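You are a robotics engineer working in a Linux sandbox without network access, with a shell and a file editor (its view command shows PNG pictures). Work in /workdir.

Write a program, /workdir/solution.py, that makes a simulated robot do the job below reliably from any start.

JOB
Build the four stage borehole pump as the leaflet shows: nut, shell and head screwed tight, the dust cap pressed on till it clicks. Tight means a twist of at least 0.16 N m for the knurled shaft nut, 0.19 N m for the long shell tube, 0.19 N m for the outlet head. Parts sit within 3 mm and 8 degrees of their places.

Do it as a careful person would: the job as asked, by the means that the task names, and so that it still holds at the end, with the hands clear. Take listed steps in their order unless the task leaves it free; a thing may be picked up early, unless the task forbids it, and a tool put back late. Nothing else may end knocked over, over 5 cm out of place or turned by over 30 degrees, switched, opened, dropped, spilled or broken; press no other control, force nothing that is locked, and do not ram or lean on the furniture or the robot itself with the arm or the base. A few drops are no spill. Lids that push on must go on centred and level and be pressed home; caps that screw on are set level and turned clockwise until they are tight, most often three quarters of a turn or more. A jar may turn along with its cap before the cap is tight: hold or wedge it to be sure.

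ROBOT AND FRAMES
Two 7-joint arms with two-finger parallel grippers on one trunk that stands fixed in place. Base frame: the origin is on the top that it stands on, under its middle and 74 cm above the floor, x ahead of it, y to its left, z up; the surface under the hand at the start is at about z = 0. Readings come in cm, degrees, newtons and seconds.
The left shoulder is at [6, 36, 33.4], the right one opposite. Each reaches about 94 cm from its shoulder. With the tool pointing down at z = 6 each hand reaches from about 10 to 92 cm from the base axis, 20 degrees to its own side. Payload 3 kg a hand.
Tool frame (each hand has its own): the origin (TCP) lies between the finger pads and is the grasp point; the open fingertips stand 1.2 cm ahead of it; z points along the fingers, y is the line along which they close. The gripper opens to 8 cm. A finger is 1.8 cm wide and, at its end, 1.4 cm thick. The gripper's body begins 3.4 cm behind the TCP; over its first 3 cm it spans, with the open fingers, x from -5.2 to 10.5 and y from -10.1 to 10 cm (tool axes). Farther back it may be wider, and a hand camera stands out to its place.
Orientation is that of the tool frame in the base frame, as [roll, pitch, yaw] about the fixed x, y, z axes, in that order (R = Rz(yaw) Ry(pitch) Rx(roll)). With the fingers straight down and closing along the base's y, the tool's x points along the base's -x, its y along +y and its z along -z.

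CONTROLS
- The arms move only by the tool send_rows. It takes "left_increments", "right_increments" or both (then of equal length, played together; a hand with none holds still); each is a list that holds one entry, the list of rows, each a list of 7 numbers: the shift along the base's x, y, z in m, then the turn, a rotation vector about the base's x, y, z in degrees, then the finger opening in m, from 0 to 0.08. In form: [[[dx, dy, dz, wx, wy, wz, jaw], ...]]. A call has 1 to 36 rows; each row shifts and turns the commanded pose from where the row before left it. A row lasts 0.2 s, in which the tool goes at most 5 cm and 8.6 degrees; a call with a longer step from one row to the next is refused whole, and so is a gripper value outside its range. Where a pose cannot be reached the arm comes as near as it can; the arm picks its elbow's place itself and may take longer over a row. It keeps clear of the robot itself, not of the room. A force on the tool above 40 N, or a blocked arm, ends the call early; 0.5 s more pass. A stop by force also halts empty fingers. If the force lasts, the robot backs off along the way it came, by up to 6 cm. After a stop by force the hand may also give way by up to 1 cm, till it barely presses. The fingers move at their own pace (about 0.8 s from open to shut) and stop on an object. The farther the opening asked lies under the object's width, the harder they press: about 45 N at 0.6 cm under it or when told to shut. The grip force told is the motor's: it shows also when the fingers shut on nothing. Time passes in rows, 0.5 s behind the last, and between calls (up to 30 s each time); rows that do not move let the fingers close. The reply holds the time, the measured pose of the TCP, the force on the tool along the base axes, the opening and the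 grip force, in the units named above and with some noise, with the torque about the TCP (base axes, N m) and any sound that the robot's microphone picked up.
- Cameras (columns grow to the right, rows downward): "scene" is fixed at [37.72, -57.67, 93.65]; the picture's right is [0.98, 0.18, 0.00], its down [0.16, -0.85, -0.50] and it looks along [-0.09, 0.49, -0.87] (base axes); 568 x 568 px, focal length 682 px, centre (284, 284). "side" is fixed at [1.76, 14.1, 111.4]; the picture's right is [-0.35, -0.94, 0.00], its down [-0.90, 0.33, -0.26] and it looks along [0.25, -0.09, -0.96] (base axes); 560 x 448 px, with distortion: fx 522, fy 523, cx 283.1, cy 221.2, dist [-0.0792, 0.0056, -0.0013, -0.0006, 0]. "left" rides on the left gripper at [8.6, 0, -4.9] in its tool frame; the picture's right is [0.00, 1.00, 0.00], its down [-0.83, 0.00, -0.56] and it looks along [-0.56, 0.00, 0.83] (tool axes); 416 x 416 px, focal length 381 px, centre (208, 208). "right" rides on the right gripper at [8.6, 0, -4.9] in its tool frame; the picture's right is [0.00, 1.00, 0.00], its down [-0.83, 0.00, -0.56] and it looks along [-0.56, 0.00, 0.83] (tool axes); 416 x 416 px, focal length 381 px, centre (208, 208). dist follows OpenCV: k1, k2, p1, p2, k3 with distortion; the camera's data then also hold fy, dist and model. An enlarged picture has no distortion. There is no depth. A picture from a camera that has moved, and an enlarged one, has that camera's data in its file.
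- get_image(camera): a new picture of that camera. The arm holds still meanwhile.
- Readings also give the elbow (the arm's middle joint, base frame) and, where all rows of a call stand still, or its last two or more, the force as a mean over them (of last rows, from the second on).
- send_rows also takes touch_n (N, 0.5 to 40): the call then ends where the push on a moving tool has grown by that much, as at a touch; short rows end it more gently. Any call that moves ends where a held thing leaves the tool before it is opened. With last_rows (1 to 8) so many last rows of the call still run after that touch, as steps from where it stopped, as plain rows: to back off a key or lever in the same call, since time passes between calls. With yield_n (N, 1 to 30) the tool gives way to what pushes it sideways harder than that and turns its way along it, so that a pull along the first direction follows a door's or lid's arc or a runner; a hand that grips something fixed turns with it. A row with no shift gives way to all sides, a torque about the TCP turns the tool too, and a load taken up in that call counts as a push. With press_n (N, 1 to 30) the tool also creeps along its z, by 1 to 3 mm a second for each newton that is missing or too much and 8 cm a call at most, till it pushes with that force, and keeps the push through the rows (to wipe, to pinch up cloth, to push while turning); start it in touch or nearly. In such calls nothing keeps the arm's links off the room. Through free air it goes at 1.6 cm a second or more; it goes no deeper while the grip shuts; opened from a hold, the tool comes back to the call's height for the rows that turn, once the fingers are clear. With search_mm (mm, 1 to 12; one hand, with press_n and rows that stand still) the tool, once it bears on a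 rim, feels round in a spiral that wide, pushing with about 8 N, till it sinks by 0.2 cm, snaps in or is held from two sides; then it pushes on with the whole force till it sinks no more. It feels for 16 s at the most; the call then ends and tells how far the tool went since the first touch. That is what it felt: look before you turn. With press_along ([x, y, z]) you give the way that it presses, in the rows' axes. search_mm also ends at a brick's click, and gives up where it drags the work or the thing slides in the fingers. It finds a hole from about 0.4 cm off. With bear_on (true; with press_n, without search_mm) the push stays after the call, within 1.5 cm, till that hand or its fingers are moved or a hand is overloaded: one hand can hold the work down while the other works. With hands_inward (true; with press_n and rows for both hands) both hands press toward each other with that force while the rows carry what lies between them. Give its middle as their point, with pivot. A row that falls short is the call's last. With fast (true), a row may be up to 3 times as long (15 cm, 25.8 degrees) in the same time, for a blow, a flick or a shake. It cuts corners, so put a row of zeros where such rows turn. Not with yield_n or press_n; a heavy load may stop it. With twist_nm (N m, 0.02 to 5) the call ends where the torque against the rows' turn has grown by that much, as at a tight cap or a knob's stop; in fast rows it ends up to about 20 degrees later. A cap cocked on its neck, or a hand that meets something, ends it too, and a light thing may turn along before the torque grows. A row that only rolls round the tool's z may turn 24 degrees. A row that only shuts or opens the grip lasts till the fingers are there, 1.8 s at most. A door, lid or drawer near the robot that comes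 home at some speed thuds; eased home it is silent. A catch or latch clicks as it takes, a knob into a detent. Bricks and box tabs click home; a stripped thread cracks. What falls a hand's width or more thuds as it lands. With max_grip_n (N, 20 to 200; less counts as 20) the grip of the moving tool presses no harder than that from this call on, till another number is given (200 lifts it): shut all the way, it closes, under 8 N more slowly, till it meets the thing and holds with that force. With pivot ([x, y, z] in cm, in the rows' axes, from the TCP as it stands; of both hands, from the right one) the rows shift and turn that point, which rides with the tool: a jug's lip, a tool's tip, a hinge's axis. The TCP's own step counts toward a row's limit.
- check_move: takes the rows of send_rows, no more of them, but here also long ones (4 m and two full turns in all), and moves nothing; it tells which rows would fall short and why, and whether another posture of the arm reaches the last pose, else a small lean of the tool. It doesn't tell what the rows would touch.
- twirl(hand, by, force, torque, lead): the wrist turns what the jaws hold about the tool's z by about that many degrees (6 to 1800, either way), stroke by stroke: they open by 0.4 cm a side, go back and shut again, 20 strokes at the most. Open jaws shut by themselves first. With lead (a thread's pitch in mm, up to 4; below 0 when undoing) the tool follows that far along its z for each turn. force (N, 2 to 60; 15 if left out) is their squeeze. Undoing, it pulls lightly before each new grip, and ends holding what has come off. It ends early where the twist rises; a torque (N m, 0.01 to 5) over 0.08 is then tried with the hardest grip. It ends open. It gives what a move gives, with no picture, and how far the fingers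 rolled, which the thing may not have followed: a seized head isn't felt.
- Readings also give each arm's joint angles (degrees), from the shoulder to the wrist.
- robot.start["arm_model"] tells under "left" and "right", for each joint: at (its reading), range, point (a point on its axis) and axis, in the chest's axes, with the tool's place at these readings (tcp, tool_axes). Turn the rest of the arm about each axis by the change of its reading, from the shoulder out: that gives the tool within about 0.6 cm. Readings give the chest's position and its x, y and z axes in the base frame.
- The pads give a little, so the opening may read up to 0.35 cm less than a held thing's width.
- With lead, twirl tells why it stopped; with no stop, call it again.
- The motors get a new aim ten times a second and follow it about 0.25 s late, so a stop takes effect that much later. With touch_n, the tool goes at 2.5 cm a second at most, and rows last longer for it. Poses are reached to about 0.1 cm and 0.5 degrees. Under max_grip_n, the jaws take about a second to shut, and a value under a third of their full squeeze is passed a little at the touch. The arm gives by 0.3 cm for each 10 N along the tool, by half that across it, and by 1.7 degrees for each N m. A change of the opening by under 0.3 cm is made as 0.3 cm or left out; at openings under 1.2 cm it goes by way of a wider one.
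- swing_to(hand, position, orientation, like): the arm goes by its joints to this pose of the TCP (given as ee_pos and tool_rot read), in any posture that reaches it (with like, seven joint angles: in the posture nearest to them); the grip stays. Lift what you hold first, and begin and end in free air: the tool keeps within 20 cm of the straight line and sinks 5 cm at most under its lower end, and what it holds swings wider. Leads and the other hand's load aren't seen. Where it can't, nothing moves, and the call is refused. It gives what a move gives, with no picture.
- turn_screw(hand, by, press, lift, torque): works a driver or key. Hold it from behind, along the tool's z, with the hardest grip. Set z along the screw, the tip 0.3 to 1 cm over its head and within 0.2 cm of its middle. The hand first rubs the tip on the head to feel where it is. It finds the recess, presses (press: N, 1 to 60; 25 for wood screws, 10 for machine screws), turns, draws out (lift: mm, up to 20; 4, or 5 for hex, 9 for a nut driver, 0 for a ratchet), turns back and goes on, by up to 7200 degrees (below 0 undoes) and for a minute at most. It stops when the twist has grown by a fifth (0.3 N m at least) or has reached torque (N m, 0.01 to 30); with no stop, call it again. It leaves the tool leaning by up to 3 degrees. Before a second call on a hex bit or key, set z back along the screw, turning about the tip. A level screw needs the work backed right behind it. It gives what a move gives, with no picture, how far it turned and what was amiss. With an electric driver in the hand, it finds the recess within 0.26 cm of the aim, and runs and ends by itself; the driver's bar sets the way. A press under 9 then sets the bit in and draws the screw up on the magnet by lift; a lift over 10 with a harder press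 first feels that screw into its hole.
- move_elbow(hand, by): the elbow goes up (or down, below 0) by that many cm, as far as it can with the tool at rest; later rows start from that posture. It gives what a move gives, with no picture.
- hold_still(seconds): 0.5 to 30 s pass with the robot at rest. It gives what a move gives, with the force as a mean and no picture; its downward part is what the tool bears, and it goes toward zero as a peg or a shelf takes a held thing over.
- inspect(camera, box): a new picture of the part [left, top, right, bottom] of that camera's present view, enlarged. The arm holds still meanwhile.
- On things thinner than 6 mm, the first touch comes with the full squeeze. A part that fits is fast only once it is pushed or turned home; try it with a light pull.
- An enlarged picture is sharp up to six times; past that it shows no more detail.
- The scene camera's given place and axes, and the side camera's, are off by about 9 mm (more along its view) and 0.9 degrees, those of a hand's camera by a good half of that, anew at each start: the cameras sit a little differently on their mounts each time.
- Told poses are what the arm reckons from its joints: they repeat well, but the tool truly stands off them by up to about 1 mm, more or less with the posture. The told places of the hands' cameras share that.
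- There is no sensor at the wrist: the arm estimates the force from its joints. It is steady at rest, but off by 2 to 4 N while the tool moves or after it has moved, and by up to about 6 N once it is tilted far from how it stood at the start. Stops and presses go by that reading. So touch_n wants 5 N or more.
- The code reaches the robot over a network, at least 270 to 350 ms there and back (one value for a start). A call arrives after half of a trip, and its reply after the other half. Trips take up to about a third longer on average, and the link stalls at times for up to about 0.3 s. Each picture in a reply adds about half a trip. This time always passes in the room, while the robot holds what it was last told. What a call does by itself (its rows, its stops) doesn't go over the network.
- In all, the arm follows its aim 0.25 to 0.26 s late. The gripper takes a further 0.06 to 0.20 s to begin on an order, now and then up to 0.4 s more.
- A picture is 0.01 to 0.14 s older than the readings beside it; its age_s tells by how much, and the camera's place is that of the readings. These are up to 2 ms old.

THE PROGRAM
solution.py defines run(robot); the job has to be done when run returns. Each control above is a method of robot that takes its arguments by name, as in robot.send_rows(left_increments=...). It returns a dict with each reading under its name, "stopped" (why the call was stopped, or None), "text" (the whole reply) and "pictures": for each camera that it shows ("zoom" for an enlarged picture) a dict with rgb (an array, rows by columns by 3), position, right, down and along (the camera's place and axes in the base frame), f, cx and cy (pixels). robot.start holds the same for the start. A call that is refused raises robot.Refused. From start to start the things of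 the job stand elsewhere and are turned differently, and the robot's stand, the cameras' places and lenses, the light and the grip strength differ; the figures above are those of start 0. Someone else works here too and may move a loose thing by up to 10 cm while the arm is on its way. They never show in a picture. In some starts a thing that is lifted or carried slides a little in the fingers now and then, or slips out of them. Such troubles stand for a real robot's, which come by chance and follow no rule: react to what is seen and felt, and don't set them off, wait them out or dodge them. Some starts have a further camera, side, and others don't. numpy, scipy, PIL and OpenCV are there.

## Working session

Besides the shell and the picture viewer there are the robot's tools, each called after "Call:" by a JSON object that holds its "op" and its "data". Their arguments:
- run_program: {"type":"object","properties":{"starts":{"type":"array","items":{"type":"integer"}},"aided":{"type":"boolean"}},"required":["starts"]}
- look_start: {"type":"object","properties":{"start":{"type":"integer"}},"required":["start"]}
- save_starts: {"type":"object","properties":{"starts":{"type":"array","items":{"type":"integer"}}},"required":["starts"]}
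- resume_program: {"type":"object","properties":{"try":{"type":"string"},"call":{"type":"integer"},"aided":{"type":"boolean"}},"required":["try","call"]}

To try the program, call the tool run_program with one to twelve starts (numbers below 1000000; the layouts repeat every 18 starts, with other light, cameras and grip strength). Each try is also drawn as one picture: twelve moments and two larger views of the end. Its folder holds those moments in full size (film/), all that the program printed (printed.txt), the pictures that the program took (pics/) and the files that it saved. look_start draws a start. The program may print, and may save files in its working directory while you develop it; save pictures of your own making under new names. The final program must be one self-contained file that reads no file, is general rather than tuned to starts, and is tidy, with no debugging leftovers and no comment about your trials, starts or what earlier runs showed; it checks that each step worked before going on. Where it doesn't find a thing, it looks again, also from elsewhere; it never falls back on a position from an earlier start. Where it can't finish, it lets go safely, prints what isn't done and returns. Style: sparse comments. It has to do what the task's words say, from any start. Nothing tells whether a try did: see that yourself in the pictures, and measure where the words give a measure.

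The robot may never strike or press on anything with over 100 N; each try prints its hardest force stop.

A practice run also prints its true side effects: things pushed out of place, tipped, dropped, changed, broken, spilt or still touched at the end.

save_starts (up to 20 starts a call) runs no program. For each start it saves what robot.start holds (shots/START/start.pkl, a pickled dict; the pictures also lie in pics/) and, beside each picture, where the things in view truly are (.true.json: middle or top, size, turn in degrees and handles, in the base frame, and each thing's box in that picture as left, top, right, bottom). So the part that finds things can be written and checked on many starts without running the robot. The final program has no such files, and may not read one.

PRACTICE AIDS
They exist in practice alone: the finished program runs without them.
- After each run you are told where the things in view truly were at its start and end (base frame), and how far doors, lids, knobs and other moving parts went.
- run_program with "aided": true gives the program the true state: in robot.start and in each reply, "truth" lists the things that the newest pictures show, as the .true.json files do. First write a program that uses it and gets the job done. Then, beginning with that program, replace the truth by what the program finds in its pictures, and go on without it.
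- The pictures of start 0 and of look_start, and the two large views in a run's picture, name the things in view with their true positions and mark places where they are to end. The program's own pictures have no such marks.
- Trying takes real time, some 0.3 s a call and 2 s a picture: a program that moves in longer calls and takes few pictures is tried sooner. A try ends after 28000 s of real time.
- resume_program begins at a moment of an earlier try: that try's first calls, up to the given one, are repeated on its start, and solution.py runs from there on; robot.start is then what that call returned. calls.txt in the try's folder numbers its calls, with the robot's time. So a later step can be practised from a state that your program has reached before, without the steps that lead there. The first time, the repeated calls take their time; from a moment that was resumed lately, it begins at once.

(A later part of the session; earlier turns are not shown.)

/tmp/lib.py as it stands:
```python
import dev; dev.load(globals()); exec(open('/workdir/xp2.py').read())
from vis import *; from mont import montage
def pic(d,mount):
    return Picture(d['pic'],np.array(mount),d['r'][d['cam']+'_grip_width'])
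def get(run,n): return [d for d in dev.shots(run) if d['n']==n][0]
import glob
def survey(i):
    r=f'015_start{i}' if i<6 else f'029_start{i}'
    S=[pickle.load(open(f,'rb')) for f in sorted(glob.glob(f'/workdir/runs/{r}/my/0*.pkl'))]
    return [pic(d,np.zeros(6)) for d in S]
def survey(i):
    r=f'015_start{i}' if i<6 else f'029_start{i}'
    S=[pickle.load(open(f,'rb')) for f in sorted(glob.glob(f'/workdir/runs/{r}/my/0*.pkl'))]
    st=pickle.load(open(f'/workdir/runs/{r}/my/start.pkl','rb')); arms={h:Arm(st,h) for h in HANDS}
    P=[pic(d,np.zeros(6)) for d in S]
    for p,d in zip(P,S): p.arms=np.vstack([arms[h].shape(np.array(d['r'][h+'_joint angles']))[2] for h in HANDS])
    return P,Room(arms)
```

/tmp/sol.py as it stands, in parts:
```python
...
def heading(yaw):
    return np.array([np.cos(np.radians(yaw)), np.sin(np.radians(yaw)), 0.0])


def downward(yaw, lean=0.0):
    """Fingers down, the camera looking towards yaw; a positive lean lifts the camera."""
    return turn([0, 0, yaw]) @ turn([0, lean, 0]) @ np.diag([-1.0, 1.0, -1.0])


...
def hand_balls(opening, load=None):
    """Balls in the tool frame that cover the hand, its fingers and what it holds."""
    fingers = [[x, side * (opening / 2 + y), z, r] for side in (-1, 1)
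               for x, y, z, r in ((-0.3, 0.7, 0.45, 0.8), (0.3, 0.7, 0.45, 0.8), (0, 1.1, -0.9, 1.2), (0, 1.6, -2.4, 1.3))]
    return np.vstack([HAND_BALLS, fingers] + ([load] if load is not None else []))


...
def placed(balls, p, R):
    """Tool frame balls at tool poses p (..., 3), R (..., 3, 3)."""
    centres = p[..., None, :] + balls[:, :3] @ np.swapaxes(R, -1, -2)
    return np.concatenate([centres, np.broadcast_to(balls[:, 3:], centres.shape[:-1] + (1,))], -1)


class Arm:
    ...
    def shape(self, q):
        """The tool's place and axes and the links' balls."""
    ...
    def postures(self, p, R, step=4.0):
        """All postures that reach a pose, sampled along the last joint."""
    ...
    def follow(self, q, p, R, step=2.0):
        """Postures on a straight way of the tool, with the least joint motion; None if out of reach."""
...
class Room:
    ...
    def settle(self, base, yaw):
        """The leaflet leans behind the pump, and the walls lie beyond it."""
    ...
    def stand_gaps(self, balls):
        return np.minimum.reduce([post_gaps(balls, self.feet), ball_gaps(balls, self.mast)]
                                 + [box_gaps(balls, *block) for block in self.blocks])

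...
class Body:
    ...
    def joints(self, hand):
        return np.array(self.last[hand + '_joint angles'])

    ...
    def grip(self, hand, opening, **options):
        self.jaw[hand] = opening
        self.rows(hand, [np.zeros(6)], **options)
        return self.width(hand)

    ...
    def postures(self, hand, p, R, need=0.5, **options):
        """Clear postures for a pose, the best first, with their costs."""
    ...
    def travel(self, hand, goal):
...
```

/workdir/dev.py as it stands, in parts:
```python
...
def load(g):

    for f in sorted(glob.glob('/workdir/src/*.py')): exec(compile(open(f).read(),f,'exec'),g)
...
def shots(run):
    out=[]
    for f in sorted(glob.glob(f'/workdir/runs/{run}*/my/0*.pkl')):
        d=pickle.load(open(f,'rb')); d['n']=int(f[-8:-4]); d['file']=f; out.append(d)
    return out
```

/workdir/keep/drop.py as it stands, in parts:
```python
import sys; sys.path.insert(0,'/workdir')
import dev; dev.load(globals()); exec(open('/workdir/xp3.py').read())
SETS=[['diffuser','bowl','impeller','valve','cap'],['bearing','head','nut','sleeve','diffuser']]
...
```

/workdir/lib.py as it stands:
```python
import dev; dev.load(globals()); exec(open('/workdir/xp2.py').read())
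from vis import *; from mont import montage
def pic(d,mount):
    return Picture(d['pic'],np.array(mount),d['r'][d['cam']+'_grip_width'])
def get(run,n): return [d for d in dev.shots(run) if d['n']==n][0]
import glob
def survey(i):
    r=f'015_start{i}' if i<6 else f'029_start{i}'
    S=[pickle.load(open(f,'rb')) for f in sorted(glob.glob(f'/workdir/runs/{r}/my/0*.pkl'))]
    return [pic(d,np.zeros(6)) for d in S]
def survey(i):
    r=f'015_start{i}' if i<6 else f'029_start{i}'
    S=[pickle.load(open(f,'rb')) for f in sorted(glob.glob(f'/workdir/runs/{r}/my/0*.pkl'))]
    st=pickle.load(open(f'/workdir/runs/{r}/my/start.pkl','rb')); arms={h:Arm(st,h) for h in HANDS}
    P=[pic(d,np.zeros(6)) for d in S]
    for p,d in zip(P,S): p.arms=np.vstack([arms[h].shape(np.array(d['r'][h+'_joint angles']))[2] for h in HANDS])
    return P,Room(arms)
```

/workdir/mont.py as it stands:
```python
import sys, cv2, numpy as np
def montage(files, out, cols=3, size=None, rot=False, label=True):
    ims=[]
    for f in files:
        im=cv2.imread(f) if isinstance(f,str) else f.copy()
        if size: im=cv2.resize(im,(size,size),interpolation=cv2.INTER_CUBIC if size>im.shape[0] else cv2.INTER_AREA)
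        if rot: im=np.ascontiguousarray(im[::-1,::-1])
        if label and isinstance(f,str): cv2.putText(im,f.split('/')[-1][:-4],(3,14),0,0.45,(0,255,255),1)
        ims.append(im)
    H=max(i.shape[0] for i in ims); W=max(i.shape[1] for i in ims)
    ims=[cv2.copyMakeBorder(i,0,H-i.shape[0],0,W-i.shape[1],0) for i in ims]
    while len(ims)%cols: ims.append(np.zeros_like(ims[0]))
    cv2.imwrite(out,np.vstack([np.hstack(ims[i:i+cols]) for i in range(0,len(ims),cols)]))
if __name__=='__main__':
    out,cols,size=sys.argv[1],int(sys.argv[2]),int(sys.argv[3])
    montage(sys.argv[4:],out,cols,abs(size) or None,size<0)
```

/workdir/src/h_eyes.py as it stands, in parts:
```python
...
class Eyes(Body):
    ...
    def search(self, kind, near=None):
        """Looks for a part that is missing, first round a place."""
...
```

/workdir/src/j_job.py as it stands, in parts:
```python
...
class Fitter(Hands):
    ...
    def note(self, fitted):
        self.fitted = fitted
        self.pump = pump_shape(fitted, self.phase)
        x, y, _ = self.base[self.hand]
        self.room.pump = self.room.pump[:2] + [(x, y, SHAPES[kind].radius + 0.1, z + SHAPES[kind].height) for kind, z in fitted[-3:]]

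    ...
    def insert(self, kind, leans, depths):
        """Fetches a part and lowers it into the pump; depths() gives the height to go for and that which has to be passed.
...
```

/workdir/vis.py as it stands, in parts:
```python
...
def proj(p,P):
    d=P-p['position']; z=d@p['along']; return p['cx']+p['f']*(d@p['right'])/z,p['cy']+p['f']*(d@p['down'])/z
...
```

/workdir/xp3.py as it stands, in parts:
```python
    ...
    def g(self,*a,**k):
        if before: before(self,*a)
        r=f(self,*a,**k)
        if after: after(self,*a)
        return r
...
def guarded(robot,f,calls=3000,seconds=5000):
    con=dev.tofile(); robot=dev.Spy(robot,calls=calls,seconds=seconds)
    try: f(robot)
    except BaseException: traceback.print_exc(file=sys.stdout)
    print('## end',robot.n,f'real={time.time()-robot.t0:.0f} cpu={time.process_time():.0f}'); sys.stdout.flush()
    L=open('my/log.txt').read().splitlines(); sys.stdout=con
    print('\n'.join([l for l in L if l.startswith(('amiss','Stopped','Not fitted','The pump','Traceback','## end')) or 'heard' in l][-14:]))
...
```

```bash
cd /workdir && ls runs/039_start52/my | grep pkl | tail -30 | tr '\n' ' '; cat show.py; python3 - <<'E'
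import pickle
st=pickle.load(open('/workdir/runs/039_start52/my/start.pkl','rb'))
print(st['chest position'], st['arm_model']['left']['point'][0], st['arm_model']['right']['point'][0])
import glob
for i in range(100,118):
    st=pickle.load(open(f'/workdir/shots/{i}/start.pkl','rb')); print(i%18, st['chest position'], st['arm_model']['left']['point'][0], st['arm_model']['right']['point'][0], list(st['pictures']), st['pictures']['scene']['position'])
E
```

```text
0357.pkl 0361.pkl 0374.pkl 0381.pkl 0384.pkl 0395.pkl 0398.pkl 0408.pkl 0411.pkl 0423.pkl 0427.pkl 0440.pkl 0443.pkl 0446.pkl 0449.pkl 0453.pkl 0466.pkl 0469.pkl 0472.pkl 0476.pkl 0480.pkl 0483.pkl 0487.pkl 0500.pkl 0504.pkl 0516.pkl 0520.pkl 0524.pkl 0528.pkl start.pkl import dev,cv2,numpy as np,sys,re
from mont import montage
run,pat=sys.argv[1],sys.argv[2]; cols=int(sys.argv[3]) if len(sys.argv)>3 else 4; size=int(sys.argv[4]) if len(sys.argv)>4 else 350
S=[d for d in dev.shots(run) if re.search(pat,f"{d['n']}:{d['tag']}")]
def im(d,g=1.3):
    a=d['pic']['rgb'][...,::-1]; a=(255*(a/255.)**(1/g)).astype('u1').copy(); cv2.putText(a,f"{d['n']} {d['tag']}",(4,16),0,.6,(0,255,255),2); return a
print(len(S)); montage([im(d) for d in S[:30]],'v/a.png',cols,size)
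[-0.01, -0.0, 33.42] [6.0, 36.0, 0.0] [6.0, -36.0, 0.0]
10 [0.0, 0.01, 33.4] [6.0, 36.0, 0.0] [6.0, -36.0, 0.0] ['scene', 'right', 'left', 'side'] [ 56.8  -66.97  77.11]
11 [0.0, -0.02, 33.4] [6.0, 36.0, 0.0] [6.0, -36.0, 0.0] ['scene', 'right', 'left', 'side'] [ 28.35 -96.9  114.46]
12 [0.0, -0.0, 33.41] [6.0, 36.0, 0.0] [6.0, -36.0, 0.0] ['scene', 'right', 'left', 'side'] [ 60.52 -90.15  85.31]
13 [-0.01, -0.0, 33.41] [6.0, 36.0, 0.0] [6.0, -36.0, 0.0] ['scene', 'right', 'left', 'side'] [ 10.01 -74.23  84.07]
14 [-0.01, 0.01, 33.4] [6.0, 36.0, 0.0] [6.0, -36.0, 0.0] ['scene', 'right', 'left', 'side'] [  36.59 -109.15  110.07]
15 [-0.02, -0.0, 33.4] [6.0, 36.0, 0.0] [6.0, -36.0, 0.0] ['scene', 'right', 'left', 'side'] [ 50.56 -73.53  73.68]
16 [0.01, 0.01, 33.4] [6.0, 36.0, 0.0] [6.0, -36.0, 0.0] ['scene', 'right', 'left', 'side'] [ 35.81 -88.9   83.19]
17 [0.0, -0.0, 33.4] [6.0, 36.0, 0.0] [6.0, -36.0, 0.0] ['scene', 'right', 'left', 'side'] [ 23.13 -81.86  79.28]
0 [-0.01, -0.01, 33.39] [6.0, 36.0, 0.0] [6.0, -36.0, 0.0] ['scene', 'right', 'left', 'side'] [ 51.93 -65.53  81.87]
1 [0.0, 0.02, 33.39] [6.0, 36.0, 0.0] [6.0, -36.0, 0.0] ['scene', 'right', 'left', 'side'] [ 29.85 -89.33  69.04]
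2 [0.02, 0.01, 33.4] [6.0, 36.0, 0.0] [6.0, -36.0, 0.0] ['scene', 'right', 'left', 'side'] [ 52.51 -68.9   77.68]
3 [0.02, -0.01, 33.4] [6.0, 36.0, 0.0] [6.0, -36.0, 0.0] ['scene', 'right', 'left', 'side'] [ 20.49 -63.87  93.98]
4 [0.01, -0.0, 33.41] [6.0, 36.0, 0.0] [6.0, -36.0, 0.0] ['scene', 'right', 'left', 'side'] [  2.75 -80.1   77.51]
5 [0.01, -0.0, 33.39] [6.0, 36.0, 0.0] [6.0, -36.0, 0.0] ['scene', 'right', 'left', 'side'] [ 27.97 -70.55  72.91]
6 [-0.01, 0.0, 33.41] [6.0, 36.0, 0.0] [6.0, -36.0, 0.0] ['scene', 'right', 'left', 'side'] [ 54.55 -84.13  72.97]
7 [0.02, -0.0, 33.39] [6.0, 36.0, 0.0] [6.0, -36.0, 0.0] ['scene', 'right', 'left', 'side'] [-14.05 -24.53  97.48]
8 [0.0, -0.01, 33.39] [6.0, 36.0, 0.0] [6.0, -36.0, 0.0] ['scene', 'right', 'left', 'side'] [ 45.9  -67.7   76.69]
9 [0.01, 0.0, 33.42] [6.0, 36.0, 0.0] [6.0, -36.0, 0.0] ['scene', 'right', 'left', 'side'] [ 46.14 -62.46  85.65]
```

```bash
cd /workdir && python3 show.py 039_start52 '^(395|398|408|411|423|427):' 3 460
```

```text
6
```

View /workdir/runs/042_start16/pics/000_scene.png

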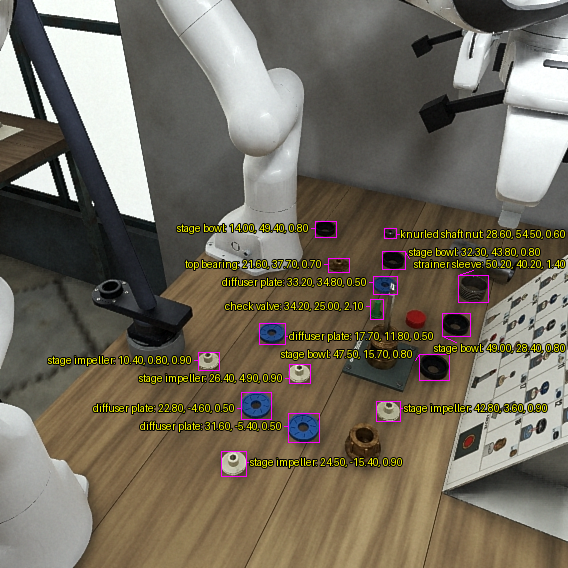

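View /workdir/v/a.png

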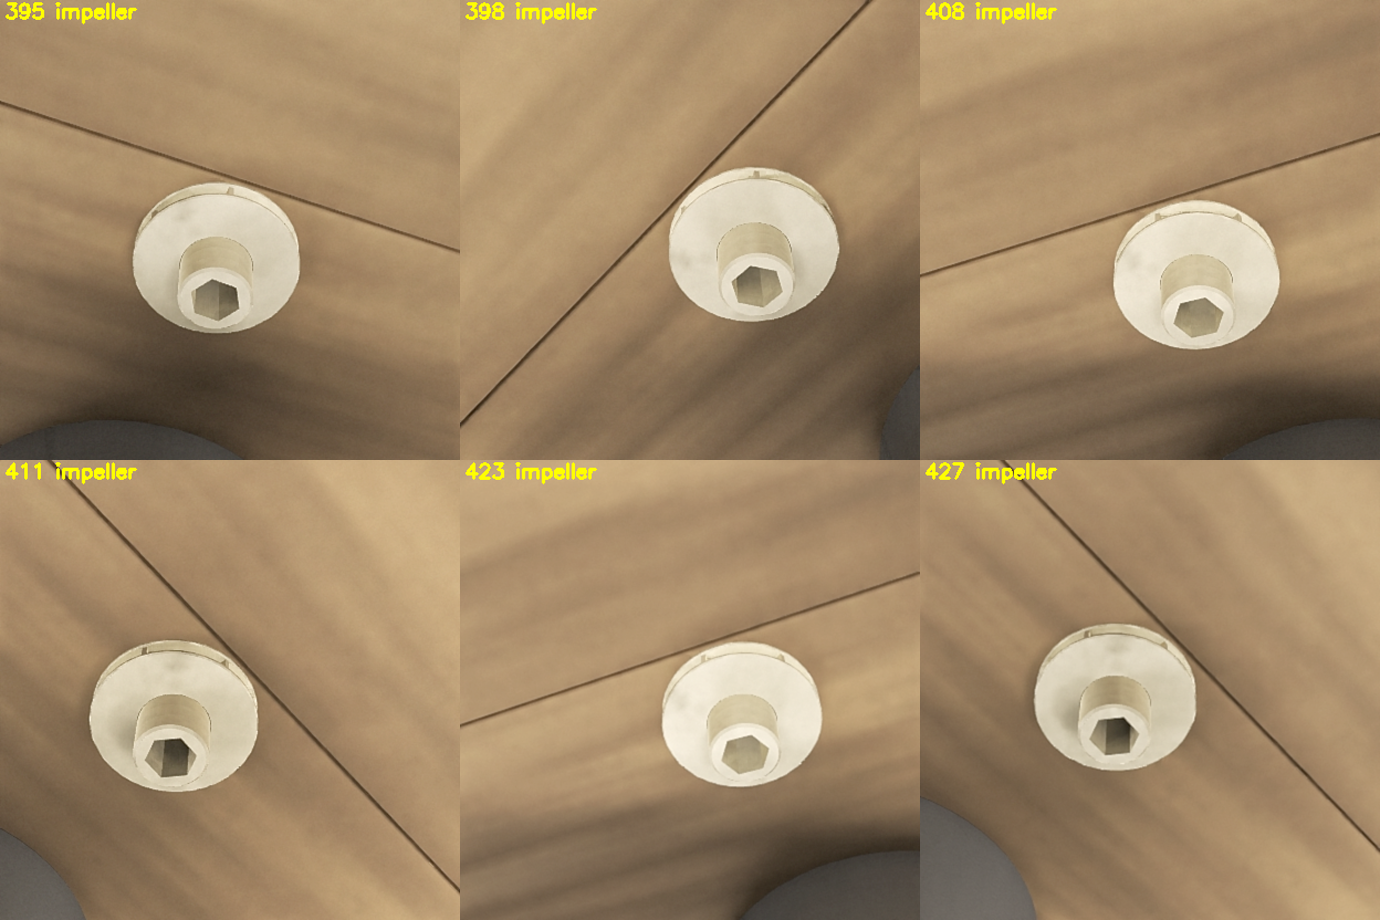

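```bash
cd /workdir && cat dev.py; grep -h -A3 "check_move" runs/039_start62/my/log.txt | grep -i "short\|body" | head -5 | cut -c1-600; grep -l "check_move" keep/* ; ls keep
```

```text
import os,glob,pickle,time,sys,numpy as np,cv2
def source():
    return ''.join(open(f).read() for f in sorted(glob.glob('/workdir/src/*.py')))
def load(g):

    for f in sorted(glob.glob('/workdir/src/*.py')): exec(compile(open(f).read(),f,'exec'),g)
KNOWN=('t:','left_','right_','chest ','left joints','right joints')
def tofile():
    os.makedirs('my',exist_ok=True); out=sys.stdout; sys.stdout=open('my/log.txt','w',buffering=1); return out
class Spy:
    """Logs every call and keeps the pictures."""
    def __init__(s,robot,quiet=False,calls=400,seconds=900):
        s.calls=calls; s.seconds=seconds; s.tries=0; import signal; signal.signal(signal.SIGALRM,lambda *a:sys.exit('HARNESS: real time is up')); signal.alarm(seconds+120)
        s.robot=robot; s.start=robot.start; s.Refused=robot.Refused; s.n=0; s.last=robot.start; s.tag=''; s.quiet=quiet; s.t0=time.time()
        os.makedirs('my',exist_ok=True); pickle.dump(robot.start,open('my/start.pkl','wb'))
    def __getattr__(s,name):
        def f(**k):
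            s.tries+=1
            if s.tries>s.calls or time.time()-s.t0>s.seconds: sys.exit('HARNESS: budget used up')
            try: r=getattr(s.robot,name)(**k)
            except s.Refused as e:
                print('  REFUSED',name,e,{a:np.round(b,1).tolist() for a,b in k.items() if a in('position','orientation','like')},s.last.get(k.get('hand','left')+'_joint angles')); raise
            s.n+=1
            if name in('get_image','inspect'):
                pic=list(r['pictures'].values())[0]; s.truth=r.get('truth')
                pickle.dump(dict(tag=s.tag,cam=k['camera'],pic=pic,r={a:b for a,b in s.last.items() if a not in('pictures','arm_model')},truth=r.get('truth')),open(f'my/{s.n:04d}.pkl','wb'))
                print(f'  [{s.n}] {name} {k["camera"]} {s.tag}'); return r
            if name=='check_move':
                print(f'  [{s.n}] check',r['text'][:200]); return r
            s.last=r
            h=k.get('hand') or ('left' if 'left_increments' in k else 'right' if 'right_increments' in k else getattr(s,'_h','left')) 
            s.__dict__['_h']=h
            o={a:b for a,b in k.items() if a not in('hand','left_increments','right_increments','position','orientation','like')}
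            e=''
            if 'like' in k: e=f"dq {np.abs(np.array(k['like'])-r[h+'_joint angles']).max():.0f}"
            if name=='send_rows':
                a=np.array(k[h+'_increments'][0]); e=f"n{len(a)} d{(a[:,:3].sum(0)*100).round(2).tolist()} w{a[:,3:6].sum(0).round(1).tolist()} j{a[-1,6]*100:.1f}"
            print(f"  [{s.n}] {r['t']} {name} {h[0]} {e} {o or ''} -> {r[h+'_ee_pos']} {r[h+'_tool_rot']} F{r[h+'_contact_force']} Tz{r[h+'_wrist_torque'][2]} w{r[h+'_grip_width']} {r[h+'_finger_force']}")
            for l in r['text'].split('\n'):
                if not l.startswith(KNOWN) and 'so far' not in l: print('      >>',l)
            sys.stdout.flush()
            return r
        if name.startswith('_'): raise AttributeError(name)
        return f
def shots(run):
    out=[]
    for f in sorted(glob.glob(f'/workdir/runs/{run}*/my/0*.pkl')):
        d=pickle.load(open(f,'rb')); d['n']=int(f[-8:-4]); d['file']=f; out.append(d)
    return out
cal.pkl
cap_probe.py
drop.py
flip_probe.py
full.py
layouts.pkl
src_035grep: keep/src_035: Is a directory
```

```bash
cd /workdir && grep -h "check " runs/039_start62/my/log.txt | grep -v "every" | head -4 | cut -c1-600; cat > solution.py <<'E'
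import sys; sys.path.insert(0,'/workdir')
import dev; dev.load(globals()); exec(open('/workdir/xp3.py').read())
import re
def probe(robot):
    b=Fitter(robot); base=np.array([38.5,14,0]); b.base={h:base for h in HANDS}; b.phase=0; b.room.settle(base,0); b.note([])
    b.room.things=[]
    out=[]
    for hand in ('left','right'):
        b.use(hand); b.grip(hand,3.4)
        for yaw,lean in ((180,-31),(180,-20),(180,0),(150,-31),(210,-31),(0,55),(0,45),(30,55),(-30,55),(45,45),(-45,45),(60,55),(-60,55),(135,-31),(225,-31)):
            R=downward(yaw,lean); p=np.array([22,0.8,12.0])
            q,_=b.postures(hand,p,R,0.5)
            if not len(q): print('none',hand,yaw,lean); continue
            try: b.travel(hand,q[0])
            except Trouble as e: print('fail',e); continue
            at=b.aim[hand][0]; z=2.3
            rows=[[0,0,(z-at[2])/100,0,0,0,.034],[-.06,0,0,0,0,0,.034]]+[[-.0025,0,0,0,0,0,.034]]*34
            t=robot.robot.check_move(**{hand+'_increments':[rows]})['text']
            m=re.search(r'rows? (\d+)',t); k=int(m.group(1)) if m else None
            x=at[0]-6-0.25*(k-2) if k else None
            if k:
                pp=np.array([x,at[1],z]); B=placed(hand_balls(3.4),pp,R); g=b.room.stand_gaps(B); i=g.argmin()
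                way=b.arms[hand].follow(b.joints(hand),pp,R)
                lg=None if way is None else b.room.stand_gaps(b.arms[hand].shape(way[-1])[2][7:]).min().round(2)
                print('PROBE',hand,yaw,lean,'x',round(x,2),'gap',g.min().round(2),'ball',i,B[i].round(1),'links',lg,'|',t[:170].replace('\n',' '))
            else: print('PROBE',hand,yaw,lean,t[:200])
def run(robot): guarded(robot,probe)
E
```

```text
  [429] check right hand would fall short: row 1, 2 (row 1: the arm would meet the robot's body; short by 0.4 cm and 0.0 degrees; no clear posture reaches the last pose from here; it does with the tool turned by [1
  [437] check left hand would fall short: row 1, 2 (row 1: the arm would meet the robot's body; short by 0.8 cm and 0.0 degrees; no clear posture reaches the last pose from here; it does with the tool turned by [0.
    TRUE check valve [38.5, 4.0, 21.4] 15.0 0 [19.3, 23.5]
```

Call:
{"op": "run_program", "data": {"starts": [16]}}

```text
start 16: the program ran to its end; ended at 184 s after 86 calls; force stops 0; side effects: none; picture: runs/043_start16/film.png
truly, at the start (base frame, cm): strainer sleeve middle [50.2, 40.2, 1.4], turned -77.0 degrees; stage bowl middle [47.5, 15.7, 0.8], turned -119.0 degrees; stage impeller middle [26.4, 4.9, 0.9], turned 19.0 degrees; diffuser plate middle [17.7, 11.8, 0.5], turned -62.0 degrees; stage bowl middle [32.3, 43.8, 0.8], turned -165.0 degrees; stage impeller middle [10.4, 0.8, 0.9], turned 116.0 degrees; diffuser plate middle [33.2, 34.8, 0.5], turned -153.0 degrees; stage bowl middle [14.0, 49.4, 0.8], turned -41.0 degrees; stage impeller middle [24.5, -15.4, 0.9], turned 31.0 degrees; diffuser plate middle [31.6, -5.4, 0.5], turned -124.0 degrees; stage bowl middle [49.0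, 28.4, 0.8], turned -88.0 degrees; stage impeller middle [42.8, 3.6, 0.9], turned 124.0 degrees; diffuser plate middle [22.8, -4.6, 0.5], turned -48.0 degrees; top bearing middle [21.6, 37.7, 0.7], turned -61.0 degrees; check valve middle [34.2, 25.0, 2.1], turned -35.0 degrees; knurled shaft nut middle [28.6, 54.5, 0.6], turned 122.0 degrees
truly, at the end (base frame, cm): strainer sleeve middle [50.2, 40.2, 1.4], turned -77.0 degrees; stage bowl middle [47.5, 15.7, 0.8], turned -119.0 degrees; stage impeller middle [26.4, 4.9, 0.9], turned 19.0 degrees; diffuser plate middle [17.7, 11.8, 0.5], turned -62.0 degrees; stage bowl middle [32.3, 43.8, 0.8], turned -165.0 degrees; stage impeller middle [10.4, 0.8, 0.9], turned 116.0 degrees; diffuser plate middle [33.2, 34.8, 0.5], turned -153.0 degrees; stage bowl middle [14.0, 49.4, 0.8], turned -41.0 degrees; stage impeller middle [24.5, -15.4, 0.9], turned 31.0 degrees; diffuser plate middle [31.6, -5.4, 0.5], turned -124.0 degrees; stage bowl middle [49.0, 28.4, 0.8], turned -88.0 degrees; stage impeller middle [42.8, 3.6, 0.9], turned 124.0 degrees; diffuser plate middle [22.8, -4.6, 0.5], turned -48.0 degrees; top bearing middle [21.6, 37.7, 0.7], turned -61.0 degrees; check valve middle [34.2, 25.0, 2.1], turned -35.0 degrees; knurled shaft nut middle [28.6, 54.5, 0.6], turned 122.0 degrees
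## end 56 real=115 cpu=13
```

```bash
cd /workdir && grep "PROBE\|^none\|^fail\|leant" runs/043_start16/my/log.txt | sed 's/hand would fall short//; s/the arm would meet//' | cut -c1-190
```

```text
PROBE left 180 -31 every row is in reach
PROBE left 180 -20 every row is in reach
PROBE left 180 0 x 8.25 gap -4.25 ball 16 [4.7 0.8 8.2 2.2] links 0.55 | left : row 33, 34, 35, 36 (row 33:  the robot's body; short by 0.3 cm and 0.0 degrees; no clear posture reaches the l
PROBE left 150 -31 every row is in reach
PROBE left 210 -31 every row is in reach
PROBE left 0 55 every row is in reach
PROBE left 0 45 every row is in reach
PROBE left 30 55 every row is in reach
PROBE left -30 55 every row is in reach
PROBE left 45 45 every row is in reach
PROBE left -45 45 x 7.75 gap -2.62 ball 21 [ 5.7 -0.5  2.2  0.8] links 3.25 | left : row 35, 36 (row 35:  the robot's body; short by 0.3 cm and 0.0 degrees; no clear posture reaches the last
PROBE left 60 55 x 7.75 gap -2.07 ball 25 [5.4 1.5 2.3 0.8] links None | left : row 35, 36 (row 35:  the robot's body; short by 0.5 cm and 0.0 degrees; no clear posture reaches the last pose
PROBE left -60 55 x 8.0 gap -2.76 ball 22 [ 5.9 -1.2  2.8  1.2] links 4.04 | left : row 34, 35, 36 (row 34:  the robot's body; short by 0.5 cm and 0.0 degrees; no clear posture reaches the l
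PROBE left 135 -31 x 7.5 gap -2.84 ball 24 [ 5.5 -0.6  2.1  0.8] links 1.42 | left : row 36 (row 36:  the robot's body; short by 0.5 cm and 0.0 degrees; no clear posture reaches the last pos
PROBE left 225 -31 every row is in reach
PROBE right 180 -31 every row is in reach
PROBE right 180 -20 every row is in reach
PROBE right 180 0 x 8.0 gap -4.25 ball 16 [4.5 0.8 8.2 2.2] links 0.2 | right : row 34, 35, 36 (row 34:  the robot's body; short by 0.5 cm and 0.0 degrees; no clear posture reaches the last 
PROBE right 150 -31 every row is in reach
PROBE right 210 -31 every row is in reach
PROBE right 0 55 every row is in reach
PROBE right 0 45 every row is in reach
PROBE right 30 55 every row is in reach
PROBE right -30 55 every row is in reach
PROBE right 45 45 every row is in reach
PROBE right -45 45 x 7.5 gap -2.87 ball 21 [ 5.4 -0.5  2.2  0.8] links 3.03 | right : row 36 (row 36:  the robot's body; short by 0.5 cm and 0.0 degrees; no clear posture reaches the last po
PROBE right 60 55 x 7.75 gap -2.07 ball 25 [5.4 1.5 2.3 0.8] links 5.1 | right : row 35, 36 (row 35:  the robot's body; short by 0.4 cm and 0.0 degrees; no clear posture reaches the last pos
PROBE right -60 55 x 8.0 gap -2.76 ball 22 [ 5.9 -1.2  2.8  1.2] links None | right : row 34, 35, 36 (row 34:  the robot's body; short by 0.4 cm and 0.0 degrees; no clear posture reaches the
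PROBE right 135 -31 x 7.5 gap -2.84 ball 24 [ 5.5 -0.6  2.1  0.8] links 1.42 | right : row 36 (row 36:  the robot's body; short by 0.5 cm and 0.0 degrees; no clear posture reaches the last p
PROBE right 225 -31 every row is in reach
```

```bash
cd /workdir && cat vis.py | head -40; sed -n 1,60p src/d_fit.py
```

```text
import numpy as np,cv2
def proj(p,P):
    d=P-p['position']; z=d@p['along']; return p['cx']+p['f']*(d@p['right'])/z,p['cy']+p['f']*(d@p['down'])/z
def plane(pic,o,a,b,ra,rb,S,step,gain=1):
    A,B=np.meshgrid(np.arange(ra[0],ra[1],1/S),np.arange(rb[1],rb[0],-1/S))
    u,v=proj(pic,np.array(o)+A[...,None]*np.array(a)+B[...,None]*np.array(b))
    im=cv2.remap(pic['rgb'][...,::-1].copy(),u.astype('f')-.5,v.astype('f')-.5,2)
    im=(255*(im/255.)**(1/gain)).astype('u1')
    ov=im.copy()
    for x in np.arange(np.ceil(ra[0]),ra[1],step): cv2.line(ov,(int((x-ra[0])*S),0),(int((x-ra[0])*S),3000),(0,255,255),1); cv2.putText(im,f'{x:g}',(int((x-ra[0])*S),12),0,.4,(0,0,255))
    for y in np.arange(np.ceil(rb[0]),rb[1],step): cv2.line(ov,(0,int((rb[1]-y)*S)),(3000,int((rb[1]-y)*S)),(0,255,255),1); cv2.putText(im,f'{y:g}',(0,int((rb[1]-y)*S)),0,.4,(0,0,255))
    return cv2.addWeighted(im,.75,ov,.25,0)
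def draw(sight,x,k=1.5,gain=1):
    im=cv2.resize(sight.picture.rgb[...,::-1],None,fx=k,fy=k,interpolation=cv2.INTER_CUBIC)
    im=(255*(im/255.)**(1/gain)).astype('u1')
    for p,s in zip(sight.pixels(x),sight.support):
        u,v=(p+.5)*k-.5
        cv2.circle(im,(int(u*16),int(v*16)),16,(0,255,0) if s>.3 else (0,0,255),-1,cv2.LINE_AA,4)
    return im
# ---------------------------------------------------------------- fitting shapes to pictures

CAMERA_AT = np.array([8.6, 0.0, -4.9])
CAMERA_AXES = turn([0, -34.2, 0]) @ np.array([[0, -1, 0], [1, 0, 0], [0, 0, 1.0]])
CAMERA_F, CAMERA_MIDDLE = 380.6, 208.0


class Shape:
    """A turned part: closed outlines of (radius, height) and straight edges; at the radius core it is hexagonal."""
    CELL = 0.02

    def __init__(self, *outlines, lines=(), core=0.0):
        self.outlines = [np.array(outline, float) for outline in outlines]
        self.lines = np.array(lines, float).reshape(-1, 2, 3)
        corners = np.vstack(self.outlines)
        self.radius, self.height = corners.max(0)
        self.corners = corners
        self.rims = np.unique(corners[(corners[:, 0] > 0) & (corners[:, 0] != core)].round(3), axis=0)
        pairs = np.vstack([np.hstack([o, np.roll(o, -1, 0)]) for o in self.outlines])
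        pairs = pairs[(pairs[:, 0] > 0) & (pairs[:, 0] != core)]
        self.walls = pairs[(pairs[:, 0] == pairs[:, 2]) & (pairs[:, 3] > pairs[:, 1] + 0.25)]
        mask = np.zeros((int(self.height / self.CELL) + 5, 2 * int(self.radius / self.CELL) + 5), np.uint8)
        self.axis = mask.shape[1] // 2
        for outline, side in itertools.product(self.outlines, (1, -1)):
            cv2.fillPoly(mask, [np.round(outline * [side, 1] / self.CELL + [self.axis, 1]).astype(np.int32)], 1)
        self.solid = cv2.erode(mask, np.ones((3, 3), np.uint8)) > 0
        cells = (np.argwhere(self.solid) - [1, self.axis]) * self.CELL
        self.body = np.array([r * heading(137.5 * i) + z * UP for i, (z, r) in enumerate(cells[::len(cells) // 150 + 1])])

    def sag(self, R):
        """How far under the middle the lowest point lies, with the axis along the z of R."""
        r, z = self.corners.T
        return (r * np.hypot(R[0, 2], R[1, 2]) + (self.height / 2 - z) * R[2, 2]).max()

    def blocks(self, points, eye):
        """Tells which points the part hides from eye, all in the part's frame."""
        reach = np.r_[np.arange(0.05, 1, 0.05), np.arange(1, 6, 0.1), np.arange(6, 36, 0.2)]
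        ray = points[:, None] + reach[:, None] * unit(eye - points)[:, None]
        column = np.round(np.hypot(ray[..., 0], ray[..., 1]) / self.CELL).astype(int) + self.axis
        row = np.round(ray[..., 2] / self.CELL).astype(int) + 1
        rows, columns = self.solid.shape
        return self.solid[np.clip(row, 0, rows - 1), np.minimum(column, columns - 1)].any(1)

    def edges(self, eye, spacing=0.2):
        """Points and directions of the edges that show from eye, all in the part's frame."""
        points, ways = [], []
        for r, z in self.rims:
            a = np.linspace(0, 2 * np.pi, max(16, int(2 * np.pi * r / spacing)), endpoint=False)
            points.append(np.stack([r * np.cos(a), r * np.sin(a), z + 0 * a], -1))
            ways.append(np.stack([-np.sin(a), np.cos(a), 0 * a], -1))
        lines = list(self.lines)
        away, bearing = np.hypot(eye[0], eye[1]), np.degrees(np.arctan2(eye[1], eye[0]))
        for r, low, _, high in self.walls[self.walls[:, 0] < 0.8 * away]:
            for side in (1, -1):
                foot = r * heading(bearing + side * np.degrees(np.arccos(r / away)))
                lines.append((foot + low * UP, foot + high * UP))
        for a, b in lines:
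            count = int(np.linalg.norm(b - a) / spacing) + 1
            points.append(a + (np.arange(count)[:, None] + 0.5) / count * (b - a))
            ways.append(np.tile(unit(b - a), (count, 1)))
```

```bash
cd /workdir && cat > /tmp/a.py <<'E'
exec(open('/tmp/lib.py').read())
ims=[]
for run in ('039_start52','039_start62','038_start36'):
  for d in dev.shots(run)[:8]:
    p=d['pic']
    u,v=proj(p,np.array([5,0,10.]))
    if 20<u<396 and 20<v<396 and p['f']<400:
        k=2; im=cv2.resize((255*(p['rgb'][...,::-1]/255.)**.6).astype('u1'),None,fx=k,fy=k,interpolation=cv2.INTER_CUBIC)
        for z,c in ((11,(0,255,0)),(9,(0,255,255))):
            C=np.array([[x,y,z] for x,y in ((-11,-2.8),(7.5,-2.8),(7.5,2.8),(-11,2.8))],float); U,V=proj(p,C)
            cv2.polylines(im,[(np.c_[U,V]*k).astype(np.int32)],True,c,1)
        C=np.array([5.3*heading(a) for a in range(0,360,10)]); U,V=proj(p,C); cv2.polylines(im,[(np.c_[U,V]*k).astype(np.int32)],True,(0,0,255),1)
        x0,y0=int(np.clip(u*k-200,0,432)),int(np.clip(v*k-200,0,432)); ims.append(im[y0:y0+400,x0:x0+400])
print(len(ims)); montage(ims[:6],'v/a.png',3,400)
E
python3 /tmp/a.py
```

```text
6
```

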